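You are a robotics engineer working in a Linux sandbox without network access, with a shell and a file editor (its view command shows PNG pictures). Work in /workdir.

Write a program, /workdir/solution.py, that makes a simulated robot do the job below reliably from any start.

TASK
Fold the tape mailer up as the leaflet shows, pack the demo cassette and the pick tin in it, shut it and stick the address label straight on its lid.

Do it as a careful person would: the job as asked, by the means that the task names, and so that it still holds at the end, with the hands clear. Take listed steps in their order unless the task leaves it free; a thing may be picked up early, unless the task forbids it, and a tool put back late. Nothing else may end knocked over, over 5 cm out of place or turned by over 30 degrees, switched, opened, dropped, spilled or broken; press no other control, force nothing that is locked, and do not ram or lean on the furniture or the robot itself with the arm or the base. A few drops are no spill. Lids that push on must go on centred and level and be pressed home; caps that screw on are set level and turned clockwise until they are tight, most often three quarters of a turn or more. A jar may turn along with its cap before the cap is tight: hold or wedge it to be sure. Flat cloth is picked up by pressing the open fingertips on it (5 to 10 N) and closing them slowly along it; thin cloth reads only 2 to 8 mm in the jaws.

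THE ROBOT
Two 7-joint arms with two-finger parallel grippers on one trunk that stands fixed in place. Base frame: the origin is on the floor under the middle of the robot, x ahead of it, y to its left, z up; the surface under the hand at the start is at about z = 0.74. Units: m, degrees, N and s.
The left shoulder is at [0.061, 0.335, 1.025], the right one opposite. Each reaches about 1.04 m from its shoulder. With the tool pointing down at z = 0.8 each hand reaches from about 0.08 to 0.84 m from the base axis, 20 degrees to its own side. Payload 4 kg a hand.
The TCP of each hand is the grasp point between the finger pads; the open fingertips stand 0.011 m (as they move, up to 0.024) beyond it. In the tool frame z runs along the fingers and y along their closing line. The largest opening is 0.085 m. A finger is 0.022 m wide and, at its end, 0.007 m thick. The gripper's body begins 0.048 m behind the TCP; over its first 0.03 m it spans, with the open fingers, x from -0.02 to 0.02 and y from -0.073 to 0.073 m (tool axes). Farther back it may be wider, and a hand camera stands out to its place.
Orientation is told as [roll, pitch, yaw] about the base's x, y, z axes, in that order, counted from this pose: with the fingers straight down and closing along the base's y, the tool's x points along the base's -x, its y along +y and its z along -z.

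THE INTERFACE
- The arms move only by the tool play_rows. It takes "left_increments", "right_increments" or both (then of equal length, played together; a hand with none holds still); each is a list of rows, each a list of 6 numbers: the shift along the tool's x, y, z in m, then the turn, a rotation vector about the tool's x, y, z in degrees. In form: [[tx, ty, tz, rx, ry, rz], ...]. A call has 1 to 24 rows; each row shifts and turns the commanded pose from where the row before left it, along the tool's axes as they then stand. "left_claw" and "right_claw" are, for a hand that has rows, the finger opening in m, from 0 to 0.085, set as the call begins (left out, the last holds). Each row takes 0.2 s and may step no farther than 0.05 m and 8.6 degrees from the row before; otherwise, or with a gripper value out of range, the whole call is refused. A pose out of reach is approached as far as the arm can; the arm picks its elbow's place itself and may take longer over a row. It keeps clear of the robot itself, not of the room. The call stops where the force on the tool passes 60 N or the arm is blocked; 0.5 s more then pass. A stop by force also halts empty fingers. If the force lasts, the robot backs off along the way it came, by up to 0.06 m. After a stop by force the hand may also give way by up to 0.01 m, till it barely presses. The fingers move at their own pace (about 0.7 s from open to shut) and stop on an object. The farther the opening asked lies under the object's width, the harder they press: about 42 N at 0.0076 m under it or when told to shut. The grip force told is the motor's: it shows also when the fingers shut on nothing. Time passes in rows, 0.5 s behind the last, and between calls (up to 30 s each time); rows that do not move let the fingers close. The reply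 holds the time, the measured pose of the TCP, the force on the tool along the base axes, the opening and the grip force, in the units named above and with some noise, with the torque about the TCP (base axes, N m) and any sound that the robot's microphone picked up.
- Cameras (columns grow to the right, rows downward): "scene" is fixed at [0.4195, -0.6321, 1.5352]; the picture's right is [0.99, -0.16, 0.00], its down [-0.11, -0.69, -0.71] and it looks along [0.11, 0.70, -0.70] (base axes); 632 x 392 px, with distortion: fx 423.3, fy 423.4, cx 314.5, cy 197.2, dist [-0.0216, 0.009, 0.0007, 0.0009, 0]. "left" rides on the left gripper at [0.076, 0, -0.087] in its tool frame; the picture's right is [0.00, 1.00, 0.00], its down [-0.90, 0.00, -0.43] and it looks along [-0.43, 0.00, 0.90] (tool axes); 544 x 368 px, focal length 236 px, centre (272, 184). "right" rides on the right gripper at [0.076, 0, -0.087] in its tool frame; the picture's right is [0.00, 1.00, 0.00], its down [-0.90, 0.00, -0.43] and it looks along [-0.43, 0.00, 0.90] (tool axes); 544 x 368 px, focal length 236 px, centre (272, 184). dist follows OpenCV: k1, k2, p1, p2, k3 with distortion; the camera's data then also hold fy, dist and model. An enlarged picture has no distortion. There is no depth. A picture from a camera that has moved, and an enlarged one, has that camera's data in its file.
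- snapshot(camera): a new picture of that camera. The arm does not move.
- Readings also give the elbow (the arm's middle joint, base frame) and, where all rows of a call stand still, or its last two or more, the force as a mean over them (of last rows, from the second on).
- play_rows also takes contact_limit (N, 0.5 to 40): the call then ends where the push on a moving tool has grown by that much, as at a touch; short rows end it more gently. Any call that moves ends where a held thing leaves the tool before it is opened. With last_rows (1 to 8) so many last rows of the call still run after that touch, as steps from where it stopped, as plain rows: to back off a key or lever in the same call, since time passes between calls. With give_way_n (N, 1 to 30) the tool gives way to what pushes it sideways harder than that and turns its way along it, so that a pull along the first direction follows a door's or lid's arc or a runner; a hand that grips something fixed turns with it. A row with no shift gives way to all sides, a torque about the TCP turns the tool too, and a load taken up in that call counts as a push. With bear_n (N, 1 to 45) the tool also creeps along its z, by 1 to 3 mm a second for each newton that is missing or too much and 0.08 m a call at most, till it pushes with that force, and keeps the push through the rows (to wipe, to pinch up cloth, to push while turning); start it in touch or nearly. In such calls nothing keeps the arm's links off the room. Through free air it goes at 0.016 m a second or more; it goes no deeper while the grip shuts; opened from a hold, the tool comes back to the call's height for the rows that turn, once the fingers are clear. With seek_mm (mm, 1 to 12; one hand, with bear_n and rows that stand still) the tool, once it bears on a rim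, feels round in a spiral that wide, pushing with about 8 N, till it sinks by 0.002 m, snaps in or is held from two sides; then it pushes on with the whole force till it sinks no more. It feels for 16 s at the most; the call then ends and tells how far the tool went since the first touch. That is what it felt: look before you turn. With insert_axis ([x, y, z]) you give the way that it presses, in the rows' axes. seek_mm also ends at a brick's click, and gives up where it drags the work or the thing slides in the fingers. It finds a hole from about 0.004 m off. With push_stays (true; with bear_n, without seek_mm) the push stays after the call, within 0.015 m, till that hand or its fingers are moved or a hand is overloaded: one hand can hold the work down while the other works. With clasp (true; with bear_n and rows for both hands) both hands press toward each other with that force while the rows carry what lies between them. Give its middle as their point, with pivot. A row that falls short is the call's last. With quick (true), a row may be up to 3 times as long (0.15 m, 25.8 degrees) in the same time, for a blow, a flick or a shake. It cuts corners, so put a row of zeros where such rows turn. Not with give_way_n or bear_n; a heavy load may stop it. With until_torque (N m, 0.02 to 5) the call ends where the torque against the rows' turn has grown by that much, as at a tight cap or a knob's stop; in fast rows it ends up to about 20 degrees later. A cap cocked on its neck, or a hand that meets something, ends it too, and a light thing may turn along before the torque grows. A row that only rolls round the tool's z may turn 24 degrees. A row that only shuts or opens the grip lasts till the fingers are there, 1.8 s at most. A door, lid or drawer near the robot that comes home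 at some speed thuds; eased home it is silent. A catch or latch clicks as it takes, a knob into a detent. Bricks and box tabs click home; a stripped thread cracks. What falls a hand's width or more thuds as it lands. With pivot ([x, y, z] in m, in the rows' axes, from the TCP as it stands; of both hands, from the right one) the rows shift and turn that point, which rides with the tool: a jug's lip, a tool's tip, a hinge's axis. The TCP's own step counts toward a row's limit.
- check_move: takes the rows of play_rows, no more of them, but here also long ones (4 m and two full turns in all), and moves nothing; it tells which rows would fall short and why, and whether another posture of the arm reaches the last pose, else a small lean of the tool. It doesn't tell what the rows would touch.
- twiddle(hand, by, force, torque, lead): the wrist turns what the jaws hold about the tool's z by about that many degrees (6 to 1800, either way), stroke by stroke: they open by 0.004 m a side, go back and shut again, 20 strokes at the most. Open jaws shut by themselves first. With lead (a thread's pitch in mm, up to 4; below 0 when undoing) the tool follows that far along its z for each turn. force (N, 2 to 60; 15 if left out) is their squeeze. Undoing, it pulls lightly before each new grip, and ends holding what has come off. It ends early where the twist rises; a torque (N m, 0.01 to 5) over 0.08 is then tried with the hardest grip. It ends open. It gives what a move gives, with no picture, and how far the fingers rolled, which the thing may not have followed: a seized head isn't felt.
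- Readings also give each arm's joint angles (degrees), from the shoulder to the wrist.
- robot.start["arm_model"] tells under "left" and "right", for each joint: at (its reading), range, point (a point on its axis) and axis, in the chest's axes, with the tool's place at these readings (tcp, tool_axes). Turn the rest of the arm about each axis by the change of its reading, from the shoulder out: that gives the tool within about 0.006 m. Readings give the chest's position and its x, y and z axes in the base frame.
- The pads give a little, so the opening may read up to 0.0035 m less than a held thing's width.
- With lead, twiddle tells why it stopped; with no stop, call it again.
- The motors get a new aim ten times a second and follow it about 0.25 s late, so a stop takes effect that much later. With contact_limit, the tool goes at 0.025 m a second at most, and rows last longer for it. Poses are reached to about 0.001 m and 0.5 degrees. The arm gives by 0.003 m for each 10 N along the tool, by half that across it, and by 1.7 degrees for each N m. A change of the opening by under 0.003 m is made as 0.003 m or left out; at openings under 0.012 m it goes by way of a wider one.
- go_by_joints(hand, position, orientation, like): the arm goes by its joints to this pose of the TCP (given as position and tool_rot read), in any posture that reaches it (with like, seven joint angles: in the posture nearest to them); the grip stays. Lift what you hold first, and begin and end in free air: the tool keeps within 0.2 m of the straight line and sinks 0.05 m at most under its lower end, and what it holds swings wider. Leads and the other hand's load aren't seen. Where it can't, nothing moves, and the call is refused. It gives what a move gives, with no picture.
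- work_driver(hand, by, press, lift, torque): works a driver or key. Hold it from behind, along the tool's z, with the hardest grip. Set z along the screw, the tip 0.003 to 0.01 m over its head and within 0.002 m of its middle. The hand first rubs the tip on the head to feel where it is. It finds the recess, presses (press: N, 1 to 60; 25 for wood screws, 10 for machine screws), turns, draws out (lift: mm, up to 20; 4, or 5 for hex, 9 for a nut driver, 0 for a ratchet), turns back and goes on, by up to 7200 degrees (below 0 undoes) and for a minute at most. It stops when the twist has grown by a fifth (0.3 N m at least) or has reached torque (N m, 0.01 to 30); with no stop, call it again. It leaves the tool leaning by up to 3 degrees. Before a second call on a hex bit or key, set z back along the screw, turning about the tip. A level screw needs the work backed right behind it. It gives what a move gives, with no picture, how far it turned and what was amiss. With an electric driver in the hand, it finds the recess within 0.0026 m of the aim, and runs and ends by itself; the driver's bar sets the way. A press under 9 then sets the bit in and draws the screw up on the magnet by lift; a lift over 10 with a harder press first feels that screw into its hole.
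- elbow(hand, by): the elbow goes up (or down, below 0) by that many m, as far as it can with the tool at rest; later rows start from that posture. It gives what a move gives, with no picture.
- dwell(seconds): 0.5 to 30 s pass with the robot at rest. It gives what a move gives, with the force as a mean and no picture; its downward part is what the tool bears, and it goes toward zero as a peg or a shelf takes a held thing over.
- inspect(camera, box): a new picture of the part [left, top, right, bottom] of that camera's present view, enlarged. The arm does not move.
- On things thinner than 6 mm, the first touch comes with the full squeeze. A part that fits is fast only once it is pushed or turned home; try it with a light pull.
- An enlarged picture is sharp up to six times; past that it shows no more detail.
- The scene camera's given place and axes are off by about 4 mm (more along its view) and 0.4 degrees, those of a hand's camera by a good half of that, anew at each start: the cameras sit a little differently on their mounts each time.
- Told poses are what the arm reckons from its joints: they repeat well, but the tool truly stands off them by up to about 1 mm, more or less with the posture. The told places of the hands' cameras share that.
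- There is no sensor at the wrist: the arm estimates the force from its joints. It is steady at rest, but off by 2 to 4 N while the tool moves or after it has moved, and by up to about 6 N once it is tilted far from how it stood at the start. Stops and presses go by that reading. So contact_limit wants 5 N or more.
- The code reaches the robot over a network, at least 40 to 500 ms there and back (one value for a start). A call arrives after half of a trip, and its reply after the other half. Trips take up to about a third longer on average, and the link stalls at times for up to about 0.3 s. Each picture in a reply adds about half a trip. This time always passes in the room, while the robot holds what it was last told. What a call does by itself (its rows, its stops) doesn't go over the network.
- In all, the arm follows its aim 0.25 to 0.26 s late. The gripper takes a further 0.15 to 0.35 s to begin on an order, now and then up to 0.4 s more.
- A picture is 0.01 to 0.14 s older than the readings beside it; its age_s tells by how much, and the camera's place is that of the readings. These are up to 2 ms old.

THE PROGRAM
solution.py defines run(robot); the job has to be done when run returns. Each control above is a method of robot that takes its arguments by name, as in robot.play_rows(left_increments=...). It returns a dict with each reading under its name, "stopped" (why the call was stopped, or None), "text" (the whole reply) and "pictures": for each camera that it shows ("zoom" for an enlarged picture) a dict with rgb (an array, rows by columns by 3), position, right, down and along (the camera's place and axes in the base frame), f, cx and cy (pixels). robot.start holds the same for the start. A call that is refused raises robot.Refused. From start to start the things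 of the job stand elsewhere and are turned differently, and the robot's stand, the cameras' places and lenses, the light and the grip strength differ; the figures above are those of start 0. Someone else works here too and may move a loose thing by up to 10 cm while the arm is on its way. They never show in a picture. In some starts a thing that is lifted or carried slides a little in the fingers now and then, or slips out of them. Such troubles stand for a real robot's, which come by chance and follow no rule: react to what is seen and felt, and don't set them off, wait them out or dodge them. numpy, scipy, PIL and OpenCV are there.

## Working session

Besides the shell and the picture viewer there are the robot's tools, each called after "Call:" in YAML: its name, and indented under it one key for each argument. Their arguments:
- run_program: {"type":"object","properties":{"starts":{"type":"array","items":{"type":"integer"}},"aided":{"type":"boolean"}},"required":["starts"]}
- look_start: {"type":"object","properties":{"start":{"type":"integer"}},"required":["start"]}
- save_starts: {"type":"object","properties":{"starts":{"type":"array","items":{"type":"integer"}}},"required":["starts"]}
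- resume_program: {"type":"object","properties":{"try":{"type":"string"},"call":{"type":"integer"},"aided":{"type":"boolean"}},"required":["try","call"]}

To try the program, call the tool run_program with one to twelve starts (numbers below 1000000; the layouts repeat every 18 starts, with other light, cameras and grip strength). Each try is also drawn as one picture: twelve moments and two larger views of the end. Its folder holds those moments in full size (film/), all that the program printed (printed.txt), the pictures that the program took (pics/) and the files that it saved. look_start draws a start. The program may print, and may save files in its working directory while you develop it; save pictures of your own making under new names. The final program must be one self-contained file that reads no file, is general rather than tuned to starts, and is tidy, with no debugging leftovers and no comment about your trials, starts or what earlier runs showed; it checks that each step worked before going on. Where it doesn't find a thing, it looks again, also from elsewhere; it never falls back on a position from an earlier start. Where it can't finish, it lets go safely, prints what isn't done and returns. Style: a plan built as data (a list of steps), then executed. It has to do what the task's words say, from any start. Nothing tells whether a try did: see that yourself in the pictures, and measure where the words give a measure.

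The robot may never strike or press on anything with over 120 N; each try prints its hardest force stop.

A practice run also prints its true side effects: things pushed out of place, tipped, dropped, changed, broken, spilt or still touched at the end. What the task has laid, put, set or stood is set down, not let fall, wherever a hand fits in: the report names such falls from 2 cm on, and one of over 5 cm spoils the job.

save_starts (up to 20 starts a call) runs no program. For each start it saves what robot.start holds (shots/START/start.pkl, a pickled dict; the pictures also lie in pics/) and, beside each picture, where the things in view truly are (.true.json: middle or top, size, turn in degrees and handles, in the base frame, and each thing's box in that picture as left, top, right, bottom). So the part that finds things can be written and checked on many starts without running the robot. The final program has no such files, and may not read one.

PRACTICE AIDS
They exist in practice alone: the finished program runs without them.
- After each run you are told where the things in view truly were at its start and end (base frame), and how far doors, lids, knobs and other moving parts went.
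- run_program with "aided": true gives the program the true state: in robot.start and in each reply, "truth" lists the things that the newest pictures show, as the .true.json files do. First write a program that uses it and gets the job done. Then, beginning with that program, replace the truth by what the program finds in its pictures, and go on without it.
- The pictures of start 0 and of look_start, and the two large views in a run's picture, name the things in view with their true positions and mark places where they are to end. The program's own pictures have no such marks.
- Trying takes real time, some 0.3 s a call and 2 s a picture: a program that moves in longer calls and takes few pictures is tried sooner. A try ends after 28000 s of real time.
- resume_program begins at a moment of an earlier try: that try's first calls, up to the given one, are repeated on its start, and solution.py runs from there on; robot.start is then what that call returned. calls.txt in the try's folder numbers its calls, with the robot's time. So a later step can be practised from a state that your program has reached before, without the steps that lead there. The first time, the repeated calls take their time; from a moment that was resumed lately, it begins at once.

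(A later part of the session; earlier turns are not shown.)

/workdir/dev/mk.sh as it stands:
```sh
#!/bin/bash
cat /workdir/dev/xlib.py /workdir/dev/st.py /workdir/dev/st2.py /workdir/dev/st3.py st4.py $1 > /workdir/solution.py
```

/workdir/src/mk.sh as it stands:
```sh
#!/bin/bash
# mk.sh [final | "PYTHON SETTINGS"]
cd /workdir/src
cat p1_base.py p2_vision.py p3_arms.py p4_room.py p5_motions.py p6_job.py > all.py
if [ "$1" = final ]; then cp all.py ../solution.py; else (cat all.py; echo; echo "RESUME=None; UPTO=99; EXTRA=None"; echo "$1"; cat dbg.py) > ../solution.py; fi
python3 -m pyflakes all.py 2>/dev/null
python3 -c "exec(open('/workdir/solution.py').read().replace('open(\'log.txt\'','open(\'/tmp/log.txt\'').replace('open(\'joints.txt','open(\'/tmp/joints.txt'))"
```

```bash
cd /workdir; ls; ls src; wc -l src/*; cat mk.sh
```

```text
dev
geo.py
pics
runs
shots
solution.py
src
start0
REF
all.py
data.py
dbg.py
dryshow.py
e_survey.py
ed.py
mk.sh
p1_base.py
p2_vision.py
p3_arms.py
p4_room.py
p5_motions.py
p6_job.py
sim.py
t1.py
t10.py
t11.py
t12.py
t13.py
t14.py
t15.py
t16.py
t17.py
t18.py
t19.py
t2.py
t20.py
t21.py
t22.py
t23.py
t24.py
t25.py
t26.py
t27.py
t3.py
t4.py
t5.py
t6.py
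t7.py
t8.py
t9.py
x0.py
x1.py
x2.py
x3.py
x4.py
x5.py
     1 src/REF
  1826 src/all.py
    15 src/data.py
   127 src/dbg.py
    11 src/dryshow.py
    16 src/e_survey.py
     8 src/ed.py
     7 src/mk.sh
   264 src/p1_base.py
   269 src/p2_vision.py
   246 src/p3_arms.py
   132 src/p4_room.py
   442 src/p5_motions.py
   473 src/p6_job.py
   118 src/sim.py
    21 src/t1.py
    16 src/t10.py
    14 src/t11.py
    18 src/t12.py
    14 src/t13.py
    19 src/t14.py
     9 src/t15.py
    28 src/t16.py
    15 src/t17.py
     7 src/t18.py
    19 src/t19.py
    24 src/t2.py
    17 src/t20.py
     9 src/t21.py
    28 src/t22.py
    14 src/t23.py
    12 src/t24.py
    11 src/t25.py
    15 src/t26.py
    17 src/t27.py
    10 src/t3.py
    11 src/t4.py
    20 src/t5.py
    15 src/t6.py
    10 src/t7.py
     7 src/t8.py
    12 src/t9.py
    10 src/x0.py
    18 src/x1.py
     7 src/x2.py
    13 src/x3.py
    15 src/x4.py
    13 src/x5.py
  4443 total
```

```bash
cd /workdir; cat src/p1_base.py src/p2_vision.py
```

```text
"""Fold the tape mailer, pack it, shut it and stick the label on.

Lengths are in mm and angles in degrees. The mailer's frame lies on the table under the middle of
its base, with y toward the lid. Every motion is written in that frame (or in the frame of the thing
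that is picked up), rehearsed to find a spot on the table where it is in reach and clear of
everything, played, and then checked with the hands' cameras. The plan is the list PLAN at the end.
"""
import contextlib
import itertools
import re
from collections import namedtuple
from functools import lru_cache, partial

import cv2
import numpy as np
from scipy import ndimage, optimize, sparse, spatial
from scipy.spatial.transform import Rotation

X, Y, Z = np.eye(3)
SIDE = {'left': 1, 'right': -1}
OTHER = {'left': 'right', 'right': 'left'}
SHOULDER = {hand: np.array([61.0, 335.0 * s, 1025.0]) for hand, s in SIDE.items()}
WRIST = 309.0                    # from the TCP back to the middle of the wrist
REACH = (265.0, 730.0)           # from the shoulder to the middle of the wrist
TWIST = 150.0                    # of the camera, from the line shoulder to hand
TABLE_HEIGHT = 740.0             # nominal; measured at the start


class Failed(Exception):
    """A step did not do what it should."""


# ------------------------------------------------------------------------------------- geometry

def cos(angle):
    return np.cos(np.radians(angle))


def sin(angle):
    return np.sin(np.radians(angle))


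def wrap(angle):
    return (angle + 180) % 360 - 180


def unit(vector):
    return np.asarray(vector, float) / np.linalg.norm(vector)


def turn(axis, angle):
    return Rotation.from_rotvec(unit(axis) * np.radians(angle)).as_matrix()


def heading(vector):
    return np.degrees(np.arctan2(vector[..., 1], vector[..., 0]))


def level(angle):
    return np.array([cos(angle), sin(angle), 0.0])


def lean(x=0, y=0):
    """The way up an arm that leans by these angles toward x and toward y."""
    return unit([np.tan(np.radians(x)), np.tan(np.radians(y)), 1])


def tilted(toward, angle):
    return unit(toward) * sin(angle) + Z * cos(angle)


def rectangle(length, width):
    return np.array([(1, 1), (-1, 1), (-1, -1), (1, -1)]) * (length / 2, width / 2)


def along_outline(corners, spacing):
    """Points along a closed polygon, and the direction of the side that each lies on."""
    points, directions = [], []
    for a, b in zip(corners, np.roll(corners, -1, axis=0)):
        n = max(1, int(np.linalg.norm(b - a) / spacing))
        points += [a + (b - a) * (k + 0.5) / n for k in range(n)]
        directions += [unit(b - a)] * n
    return np.array(points), np.array(directions)


class Pose(namedtuple('Pose', 'at axes')):
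    """The TCP's place and the tool's axes (columns)."""

    def shifted(self, by):
        return Pose(self.at + by, self.axes)

    def backed(self, distance, rise=0):
        return self.shifted(Z * rise - self.axes[:, 2] * distance)


class Frame:
    """A level frame in the base frame."""

    def __init__(self, x, y, z, yaw):
        self.origin, self.yaw = np.array([x, y, z], float), float(yaw)
        self.axes = np.column_stack([level(yaw), level(yaw + 90), Z])

    def points(self, local):
        return np.asarray(local) @ self.axes.T + self.origin

    def pose(self, local):
        return Pose(self.points(local.at), self.axes @ local.axes)

    def local(self, pose):
        return Pose((pose.at - self.origin) @ self.axes, self.axes.T @ pose.axes)


BASE = Frame(0, 0, 0, 0)


# ----------------------------------------------------------------------------------------- hand

TIP_CORNERS = np.array([(8, 6.5, 0), (11, 6.5, -4), (11, 13, -6.5)])


def tip_length(gap):
    """How far the fingertips stand beyond the TCP at this opening."""
    return np.interp(gap, [0, 20, 40, 60, 75, 85], [24, 23.5, 21.8, 18.5, 14.5, 11])


def tip_at(point, up, camera, gap=0, finger=None):
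    """The pose that has the middle of the fingertips (or the pad on the side `finger`) at point."""
    z = -unit(up)
    x = unit(camera - z * np.dot(camera, z))
    y = np.cross(z, x)
    at = np.asarray(point, float) - z * tip_length(gap)
    if finger is not None:
        at -= y * np.sign(y @ finger) * gap / 2
    return Pose(at, np.column_stack([x, y, z]))


def tip_on(point, normal, up, camera):
    """The pose that sets the shut fingertips on a surface."""
    x, y, _ = tip_at(point, up, camera).axes.T
    return tip_at(point + normal * (11 * abs(normal @ x) + 6.5 * abs(normal @ y)), up, camera)


def tip_against(point, normal, up, camera, gap=0, finger=None):
    """The pose that puts the shut fingertips, or one finger, against card whose middle is at point."""
    axes = tip_at(point, up, camera).axes
    x, y, z = -normal @ axes
    across = abs(y) if finger is None else max(np.sign(axes[:, 1] @ finger) * y, 0)
    return tip_at(point + normal * (max(TIP_CORNERS @ [abs(x), across, z]) + CARD / 2), up, camera, gap, finger)


def block(xs, ys, zs):
    return np.array(list(itertools.product(xs, ys, zs)), float)


@lru_cache(None)
def hand_pieces(gap):
    """The hand and wrist as convex pieces, in the tool's axes."""
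    tip, pad, knuckle = tip_length(gap), gap / 2, (61 + gap / 7, -64 + gap / 8.5)
    pieces = [block((-20, 20), (-41, 41), (-103, -48)), block((62, 97), (-21, 21), (-116, -84)),
              block((-52, -30), (-20, 20), (-121, -84)), block((30, 77), (-46, 46), (-166, -140)),
              np.array([level(a) * r + Z * z for a in range(0, 360, 45) for r, z in ((38, -95), (46, -140), (46, -340))])]
    for s in (1, -1):
        pieces.append(np.vstack([block((-11, 11), (s * pad, s * (pad + 6.5)), [tip]),
                                 block((-11, 11), (s * pad, s * (pad + 13)), (tip - 7, tip - 40))]))
        pieces.append(np.vstack([block((-13, 13), (s * pad, s * (pad + 13)), [tip - 40]),
                                 block((-20, 20), (s * 10, s * knuckle[0]), (knuckle[1], knuckle[1] - 10))]))
    return pieces


def thinned(points, cell):
    """The first point in each cell."""
    return points[np.unique(np.round(points / cell) @ (1, 1e3, 1e6), return_index=True)[1]]


@lru_cache(None)
def hand_cloud(gap):
    lines = [np.linspace(a, b, int(np.linalg.norm(b - a) / 6) + 2)
             for piece in hand_pieces(gap) for a, b in itertools.combinations(piece, 2)]
    return thinned(np.vstack(hand_pieces(gap) + lines), 16)


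@lru_cache(None)
def hand_tree(gap):
    return spatial.cKDTree(hand_cloud(gap))


def reach_margin(hand, wrists, cameras):
    """How far (mm) the arm is from its limits, for wrist middles and camera directions in the base frame."""
    arm = wrists - SHOULDER[hand]
    length = np.linalg.norm(arm, axis=-1)
    twist = np.abs(wrap(heading(cameras) - heading(arm)))
    return np.minimum(np.minimum(length - REACH[0], REACH[1] - length), 3 * (TWIST - twist))


def ease(hand, pose):
    """The same for a pose in the base frame, with room to lift."""
    return reach_margin(hand, pose.backed(WRIST, 20).at, pose.axes[:, 0])


# --------------------------------------------------------------------------------------- mailer

CARD = 2.5
Panel = namedtuple('Panel', 'parent hinge outward outline')


def mirrored(half):
    return np.array(half + [(-x, y) for x, y in reversed(half)], float)


def mailer_panels():
    """The blank as it lies flat; a parent comes before the panels that hang on it."""
    panels = {
        'base': Panel(None, None, None, rectangle(167, 98)),
        'front': Panel('base', -49, -Y, mirrored([(80.5, -104.3), (80.5, -49)])),
        'back': Panel('base', 49, Y, mirrored([(80.5, 49), (80.5, 104)])),
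        'lid': Panel('back', 104, Y, mirrored([(72.2, 104), (72.2, 198.6)])),
        'tuck': Panel('lid', 198.6, Y, mirrored([(67.5, 198.6), (67.5, 228), (66, 236), (62, 242), (56, 246), (48, 247.6)]))}
    ear = np.array([(80, 52), (121, 52), (125, 56.5), (125, 86), (100, 101), (80, 102)])
    one_side = {
        'front ear': ('front', 80, ear * (1, -1)),
        'back ear': ('back', 80, ear),
        'outer wall': ('base', 83.5, [(83.5, 49), (89, 50.5), (138.6, 50.5), (138.6, -50.5), (89, -50.5), (83.5, -49)]),
        'wall top': ('outer wall', 138.6, [(138.6, 46.5), (145.2, 46.5), (145.2, -46.5), (138.6, -46.5)]),
        'inner wall': ('wall top', 145.2, [(145.2, 46.5), (198, 43.5), (198, -43.5), (145.2, -46.5)]),
        'wing': ('lid', 72.2, [(72.2, 106.5), (86, 111), (92, 115), (118, 147), (118, 176), (72.2, 192)])}
    for hand, s in SIDE.items():
        for name, (parent, hinge, outline) in one_side.items():
            parent = f'{hand} {parent}' if parent in one_side else parent
            panels[f'{hand} {name}'] = Panel(parent, s * hinge, s * X, np.array(outline) * (s, 1))
    return panels


PANELS = mailer_panels()      # 'left' and 'right' are the robot's, with the lid toward it
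HINGES = list(PANELS)[1:]
RIMS = [along_outline(panel.outline, 5) for panel in PANELS.values()]
RIM_PANEL = np.concatenate([[k] * len(points) for k, (points, _) in enumerate(RIMS)])
RIM_POINTS, RIM_WAYS = (np.pad(np.vstack(part), ((0, 0), (0, 1))) for part in zip(*RIMS))


def panel_poses(frame, folds):
    """For each panel, the axes and origin that take its flat outline to where it is at these folds."""
    poses = {'base': (frame.axes, frame.points(Z * CARD / 2))}
    for name in HINGES:
        parent, hinge, out, _ = PANELS[name]
        c, s = cos(folds[name]), sin(folds[name])
        fold = np.eye(3) + np.outer(out * (c - 1) + Z * s, out) + np.outer(Z * (c - 1) - out * s, Z)
        pivot = np.abs(out) * hinge
        axes, origin = poses[parent]
        poses[name] = (axes @ fold, origin + axes @ (pivot - fold @ pivot))
    return [np.array(part) for part in zip(*poses.values())]


def mailer_rims(frame, folds):
    """Points along the middle of every panel's edge, the edge's direction there and the panel's normal."""
    axes, origins = (part[RIM_PANEL] for part in panel_poses(frame, folds))
    return np.einsum('nij,nj->ni', axes, RIM_POINTS) + origins, np.einsum('nij,nj->ni', axes, RIM_WAYS), axes[:, :, 2]


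def mailer_pieces(frame, folds):
    """The corners of each panel, with its thickness."""
    return [np.vstack([panel.outline @ axes[:, :2].T + origin + axes[:, 2] * s * CARD / 2 for s in (1, -1)])
            for panel, axes, origin in zip(PANELS.values(), *panel_poses(frame, folds))]


# --------------------------------------------------------------------------------------- vision

def sample(image, pixels):
    """The image's values at pixels (column, row); 0 outside it."""
    flat = pixels.reshape(-1, 2)
    values = ndimage.map_coordinates(image, [flat[:, 1], flat[:, 0]], order=1, mode='constant', output=np.float32)
    return values.reshape(pixels.shape[:-1])


def table_tint(views):
    """The table's colour (logs of red and green over blue): the bluest large part of its middle."""
    xs, ys = np.arange(450, 720, 5), np.arange(-300, 300, 5)
    colours = np.stack([from_above(views, [view.colours[k] * view.seen for view in views], xs, ys, TABLE_HEIGHT)
                        for k in range(3)], axis=-1).reshape(-1, 3)
    logs = np.log(colours[colours.min(axis=1) > 70])
    tints = logs[:, :2] - logs[:, 2:]
    low, high = np.percentile(tints[:, 0], [10, 35])
    return np.median(tints[(tints[:, 0] >= low) & (tints[:, 0] <= high)], axis=0)


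class View:
    """One picture of a hand's camera. mount is that camera's shift and turn on its seat."""

    def __init__(self, hand, picture, mount, hidden_by):
        self.hand, self.mount = hand, mount
        self.centre = np.array(picture['position']) * 1000
        self.axes = np.array([picture['right'], picture['down'], picture['along']])
        self.focal, self.middle = picture['f'], np.array([picture['cx'], picture['cy']]) - 0.5
        self.size = picture['rgb'].shape[:2]
        self.colours = np.moveaxis(cv2.GaussianBlur(picture['rgb'].astype(np.float32), (0, 0), 0.6) + 2, 2, 0)
        robot = ndimage.binary_dilation(self.silhouette(hidden_by), iterations=4)
        self.seen = (~robot & (self.colours.max(axis=0) > 32)).astype(np.float32)

    def balance(self, tint):
        """Tell the colours against the table's."""
        red, green, blue = self.colours / np.exp([*tint, 0]).astype(np.float32)[:, None, None]
        self.warm = np.log(red / blue) / 0.6           # 0 on the table, 1 on card and wood
        self.orange = np.log(red / green) / 0.27       # 1 on card and wood, 2 on the tin
        greyish = (np.abs(self.warm) < 0.2) & (self.seen > 0)
        usual = min(np.percentile(blue[greyish], 60), 205) if greyish.any() else 160
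        self.pale = blue / usual                       # 1 on the table, over 1.2 on white paper
        self.excess = (red - blue) / usual             # 0 on the table, whatever its shade
        self.card = np.clip((self.warm - 0.55) / 0.2, -1, 1) * self.seen
        return self

    def in_camera(self, points, mount=None):
        mount = self.mount if mount is None else mount
        local = (points - self.centre) @ self.axes.T - mount[:3]
        return local + np.cross(local, np.radians(mount[3:]))

    def project(self, points, mount=None):
        local = self.in_camera(points, mount)
        return self.middle + self.focal * local[..., :2] / np.maximum(local[..., 2:], 5)

    def silhouette(self, pieces, scale=1):
        mask = np.zeros([int(n * scale) for n in self.size], np.uint8)
        for piece in pieces:
            piece = piece[self.in_camera(piece)[:, 2] > 15]
            if len(piece) > 2:
                pixels = ((self.project(piece) + 0.5) * scale - 0.5) * 8
                cv2.fillConvexPoly(mask, cv2.convexHull(np.round(pixels).astype(np.int32)), 1, shift=3)
        return mask


def looks_like_card(view):
    return view.card


def looks_like_table(view):
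    grey = (np.abs(view.warm) < 0.2) & (np.abs(view.orange) < 0.45) & (view.pale > 0.6) & (view.pale < 1.28)
    return ndimage.binary_opening(grey & (view.seen > 0), iterations=2).astype(np.float32)


def looks_orange(view):
    """More orange than card or wood (where red is washed out, than the wood in the same light), but not plain red."""
    washed = (view.colours[0] > 240) & (view.warm > 0.4)
    wood = np.percentile(view.orange[washed], 25) if washed.any() else 1
    least = np.interp(view.colours[0], [215, 245], [1.3, np.clip(wood + 0.35, 0.6, 1.3)])
    beyond = np.minimum((view.orange - least) / 0.2, (view.warm - 0.65 * view.orange) / 0.08)
    return (np.clip(beyond, -1, 1) * view.seen).astype(np.float32)


def looks_pale(view):
    return np.clip((view.pale - 1.12) / 0.08, -1, 1) * view.seen


def from_above(views, images, xs, ys, z):
    """Each view's image laid on the level grid xs by ys at height z."""
    grid = np.stack(np.meshgrid(xs, ys, [z], indexing='ij'), axis=-1)[:, :, 0]
    return np.array([sample(image, view.project(grid)) for view, image in zip(views, images)])


def mean_from_above(views, looks, xs, ys, z):
    """How each cell of a level grid looks, over the views that see it, and how many do."""
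    seen = from_above(views, [view.seen for view in views], xs, ys, z).sum(axis=0)
    return from_above(views, [looks(view) for view in views], xs, ys, z).sum(axis=0) / np.maximum(seen, 1), seen


def find_flat(views, looks, outlines, heights, area, cell, yaws):
    """The best place for a flat shape that looks so while its surroundings do not: (frame, contrast)."""
    radius = int(max(np.linalg.norm(outline, axis=1).max() for outline in outlines) / cell) + 5
    xs, ys = (np.arange(low - radius * cell, high + (radius + 1) * cell, cell) for low, high in area)
    templates = []
    for yaw in yaws:
        inside = np.zeros((2 * radius + 1,) * 2, np.uint8)
        for outline in outlines:
            corners = outline @ Frame(0, 0, 0, yaw).axes[:2, :2].T / cell + radius
            cv2.fillConvexPoly(inside, np.round(corners[:, ::-1] * 8).astype(np.int32), 1, shift=3)
        ring = ndimage.binary_dilation(inside, iterations=4) & (inside == 0)
        templates.append((inside / inside.sum() - ring / ring.sum()).astype(np.float32) / 2)
    best = (None, -np.inf)
    for z in heights:
        evidence, seen = mean_from_above(views, looks, xs, ys, z)
        evidence[seen < 0.9] = -1
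        for yaw, template in zip(yaws, templates):
            _, contrast, _, (j, i) = cv2.minMaxLoc(cv2.matchTemplate(evidence, template, cv2.TM_CCORR))
            if contrast > best[1]:
                best = (Frame(xs[i + radius], ys[j + radius], z, yaw), contrast)
    return best


def fit_top(views, looks, size, frame, slack=3.0):
    """Settle a rectangle of this size on the edges of what looks so: (frame, contrast)."""
    images = [cv2.GaussianBlur(looks(view), (0, 0), 0.8) for view in views]
    points, ways = along_outline(rectangle(*size), 2.5)
    out = ways[:, ::-1] * (1, -1)
    bands = np.pad([points + out * d for d in (-3.5, -1.5, 1.5, 3.5)], ((0, 0), (0, 0), (0, 1)))

    def contrast(values):
        world = Frame(*values).points(bands)
        steps = [sample(image, view.project(world)) for view, image in zip(views, images)]
        seen = sum(sample(view.seen, view.project(world)).mean() for view in views)
        return sum(step[:2].mean() - step[2:].mean() for step in steps) / (2 * max(seen, 0.7))

    start = np.array([*frame.origin, frame.yaw])
    found = optimize.minimize(lambda v: 0.01 * ((v[2] - start[2]) / slack) ** 2 - contrast(v), start, method='Nelder-Mead',
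                              options={'initial_simplex': start + np.vstack([np.zeros(4), 3 * np.eye(4)]), 'xatol': 0.1})
    return Frame(*found.x), contrast(found.x)


def plain_top(view, size, frame):
    """Where a top of any one colour lies that is expected at about this frame; None if none is there."""
    rim = np.pad(along_outline(rectangle(*np.subtract(size, 4)), 4)[0], ((0, 0), (0, 1)))
    unlike = np.linalg.norm([channel - np.median(sample(channel, view.project(frame.points(rim * 0.9))))
                             for channel in np.log(view.colours)], axis=0)
    alike = (np.clip((0.24 - unlike) / 0.1, -1, 1) * view.seen).astype(np.float32)
    top, contrast = fit_top([view], lambda _: alike, size, frame, 0.3)
    return top if contrast > 0.3 and sample(alike, view.project(top.points(rim))).mean() > 0.4 else None


def outlined(view, size, frame):
    """The share of a rectangle's outline along which the picture shows an edge, in light or shade."""
    points, ways = along_outline(rectangle(*size), 3)
    inner, outer = (view.project(frame.points(np.pad(points + ways[:, ::-1] * (d, -d), ((0, 0), (0, 1))))) for d in (-2, 3))
    return np.mean(np.linalg.norm([sample(logs, inner) - sample(logs, outer) for logs in np.log(view.colours)], axis=0) > 0.12)


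Thing = namedtuple('Thing', 'name looks size height')
TIN = Thing('pick tin', looks_orange, (58, 40), 18)
CASSETTE = Thing('cassette', looks_pale, (97, 17), 70)       # it is known by the white part of its spine
LABEL = Thing('address label', looks_pale, (80, 56), 76)     # on its feeder
BOARD = 11


def find_thing(views, thing, table, near, span):
    """The frame of a thing's top, on the table or on the wooden board: (frame, contrast)."""
    area = [(middle - span, middle + span) for middle in near[:2]]
    heights = table + thing.height + np.array([0] if thing is LABEL else [0, BOARD])
    top = find_flat(views, thing.looks, [rectangle(*thing.size)], heights, area, 3, range(0, 180, 6))[0]
    if thing is not LABEL:
        ring = np.pad(along_outline(rectangle(*np.add(thing.size, 22)), 4)[0], ((0, 0), (0, 1)), constant_values=-thing.height)
        wooden = sum(sample(view.seen * (view.warm > 0.5), view.project(top.points(ring))).sum() for view in views)
        bare = sum(sample(looks_like_table(view), view.project(top.points(ring))).sum() for view in views)
        top.origin[2] = heights[int(wooden > bare)]
    return fit_top(views, thing.looks, thing.size, top, 3 if thing is LABEL else 0.3)


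def unpack(values):
    return Frame(*values[:4]), dict(zip(HINGES, values[4:]))


def pack(frame, folds):
    return np.array([*frame.origin, frame.yaw, *(folds[name] for name in HINGES)], float)


def cover_card(views, values, options):
    """Try each option (a place in values, changes to it) and keep what covers most card and least else."""
    images = [cv2.resize(view.card, None, fx=0.5, fy=0.5, interpolation=cv2.INTER_AREA) for view in views]

    def cover(trial):
        pieces = mailer_pieces(*unpack(trial))
        return sum(image[view.silhouette(pieces, 0.5) > 0].sum() for view, image in zip(views, images))

    for place, changes in options:
        trials = values + np.outer([0, *changes], np.arange(len(values)) == place)
        values = max(trials, key=lambda trial: cover(trial) - 0.3 * abs(trial - values)[place] - 20 * (trial != values)[place])
    return values


def match_edges(view, values, window):
    """Pair the model's outline with the card's edges: (rim points, their faces, normals, edge pixels, tried)."""
    frame, folds = unpack(values)
    points, ways, normals = mailer_rims(frame, folds)
    pixels = view.project(points)
    across = (view.project(points + ways) - pixels)[:, ::-1] * (1, -1)
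    across /= np.linalg.norm(across, axis=1, keepdims=True) + 1e-9
    mask = view.silhouette(mailer_pieces(frame, folds), 4)

    def covered(at):
        return sample(mask, (at + 0.5) * 4 - 0.5) > 0.5

    across *= np.where(covered(pixels + 3.5 * across), -1, 1)[:, None]
    faces = np.sign(np.sum((view.project(points + normals) - pixels) * across, axis=1)) * CARD / 2
    pixels = view.project(points + normals * faces[:, None])
    outer = ~covered(pixels + 0.5 * across) & ~covered(pixels + 4 * across) & covered(pixels - 3.5 * across)
    outer &= (sample(view.seen, pixels + 3 * across) > 0.9) & (sample(view.seen, pixels - 3 * across) > 0.9)
    chosen = np.flatnonzero(outer)
    offsets = np.arange(-window - 3, window + 3.1, 0.5)
    lines = pixels[chosen, None] + offsets[:, None] * across[chosen, None]
    warm, excess, seen = (sample(image, lines) for image in (view.warm, view.excess, view.seen))
    inside, outside = warm[:, :-12], warm[:, 12:]
    edge = (inside > 0.7) & (outside < 0.4) & (warm[:, 6:-6] >= 0.5) & (warm[:, 7:-5] < 0.5)
    edge &= (seen[:, :-12] > 0.9) & (seen[:, 12:] > 0.9)
    nearest = np.argmin(np.where(edge, np.abs(offsets[6:-6]), np.inf), axis=1)
    rows = np.flatnonzero(edge.any(axis=1))
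    span = nearest[rows, None] + np.arange(13)
    ramp = excess[rows[:, None], span]
    ramp = np.clip((ramp - ramp[:, -1:]) / np.maximum(ramp[:, :1] - ramp[:, -1:], 0.02), 0, 1)
    found = offsets[span[:, 0]] + 0.5 * (ramp.sum(axis=1) - 0.5)
    chosen, tried = chosen[rows], len(chosen)
    return chosen, faces[chosen], across[chosen], pixels[chosen] + found[:, None] * across[chosen], tried


Fit = namedtuple('Fit', 'values agreeing')


def fit_mailer(views, values, spread, mounts=None):
    """Fit the model to the card's edges. Each value is held near its start by its spread; with
    mounts, the cameras' seats are fitted too. Gives the values and the share of edges that agree."""
    n, hands = len(values), list(mounts or ())
    start = np.concatenate([values] + [np.zeros(6) for _ in hands] + [np.zeros(len(views))])
    spread = np.concatenate([spread] + [[2.5] * 3 + [0.3] * 3 for _ in hands] + [np.full(len(views), 0.15)])
    now = start.copy()

    def misfit(trial, matches):
        points, _, normals = mailer_rims(*unpack(trial[:n]))
        parts = []
        for view, swell, (chosen, faces, across, edges, _) in zip(views, trial[-len(views):], matches):
            mount = trial[n + 6 * hands.index(view.hand):][:6] if hands else None
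            pixels = view.project(points[chosen] + normals[chosen] * faces[:, None], mount)
            parts.append(np.sum((pixels - edges) * across, axis=1) + swell)
        return np.concatenate(parts)

    for window in (12, 8, 5, 3, 3):
        matches = [match_edges(view, now[:n], window) for view in views]
        errors = misfit(now, matches)
        slopes = np.column_stack([misfit(now + step, matches) - errors for step in np.eye(len(now)) * 0.05]) / 0.05
        change = np.zeros(len(now))
        for _ in range(6):
            weights = 0.3 / (1 + ((errors + slopes @ change) / (window / 4)) ** 2) ** 2
            normal = slopes.T @ (slopes * weights[:, None]) + np.diag(spread ** -2.0)
            change = -np.linalg.solve(normal, slopes.T @ (weights * errors) + (now - start) / spread ** 2)
        now += change
        for k, hand in enumerate(hands):
            mounts[hand][:] = now[n + 6 * k:][:6]
    agreeing = int(np.sum(np.abs(misfit(now, matches)) < 1.2))
    return Fit(now[:n], agreeing / max(sum(match[-1] for match in matches), 1))
```

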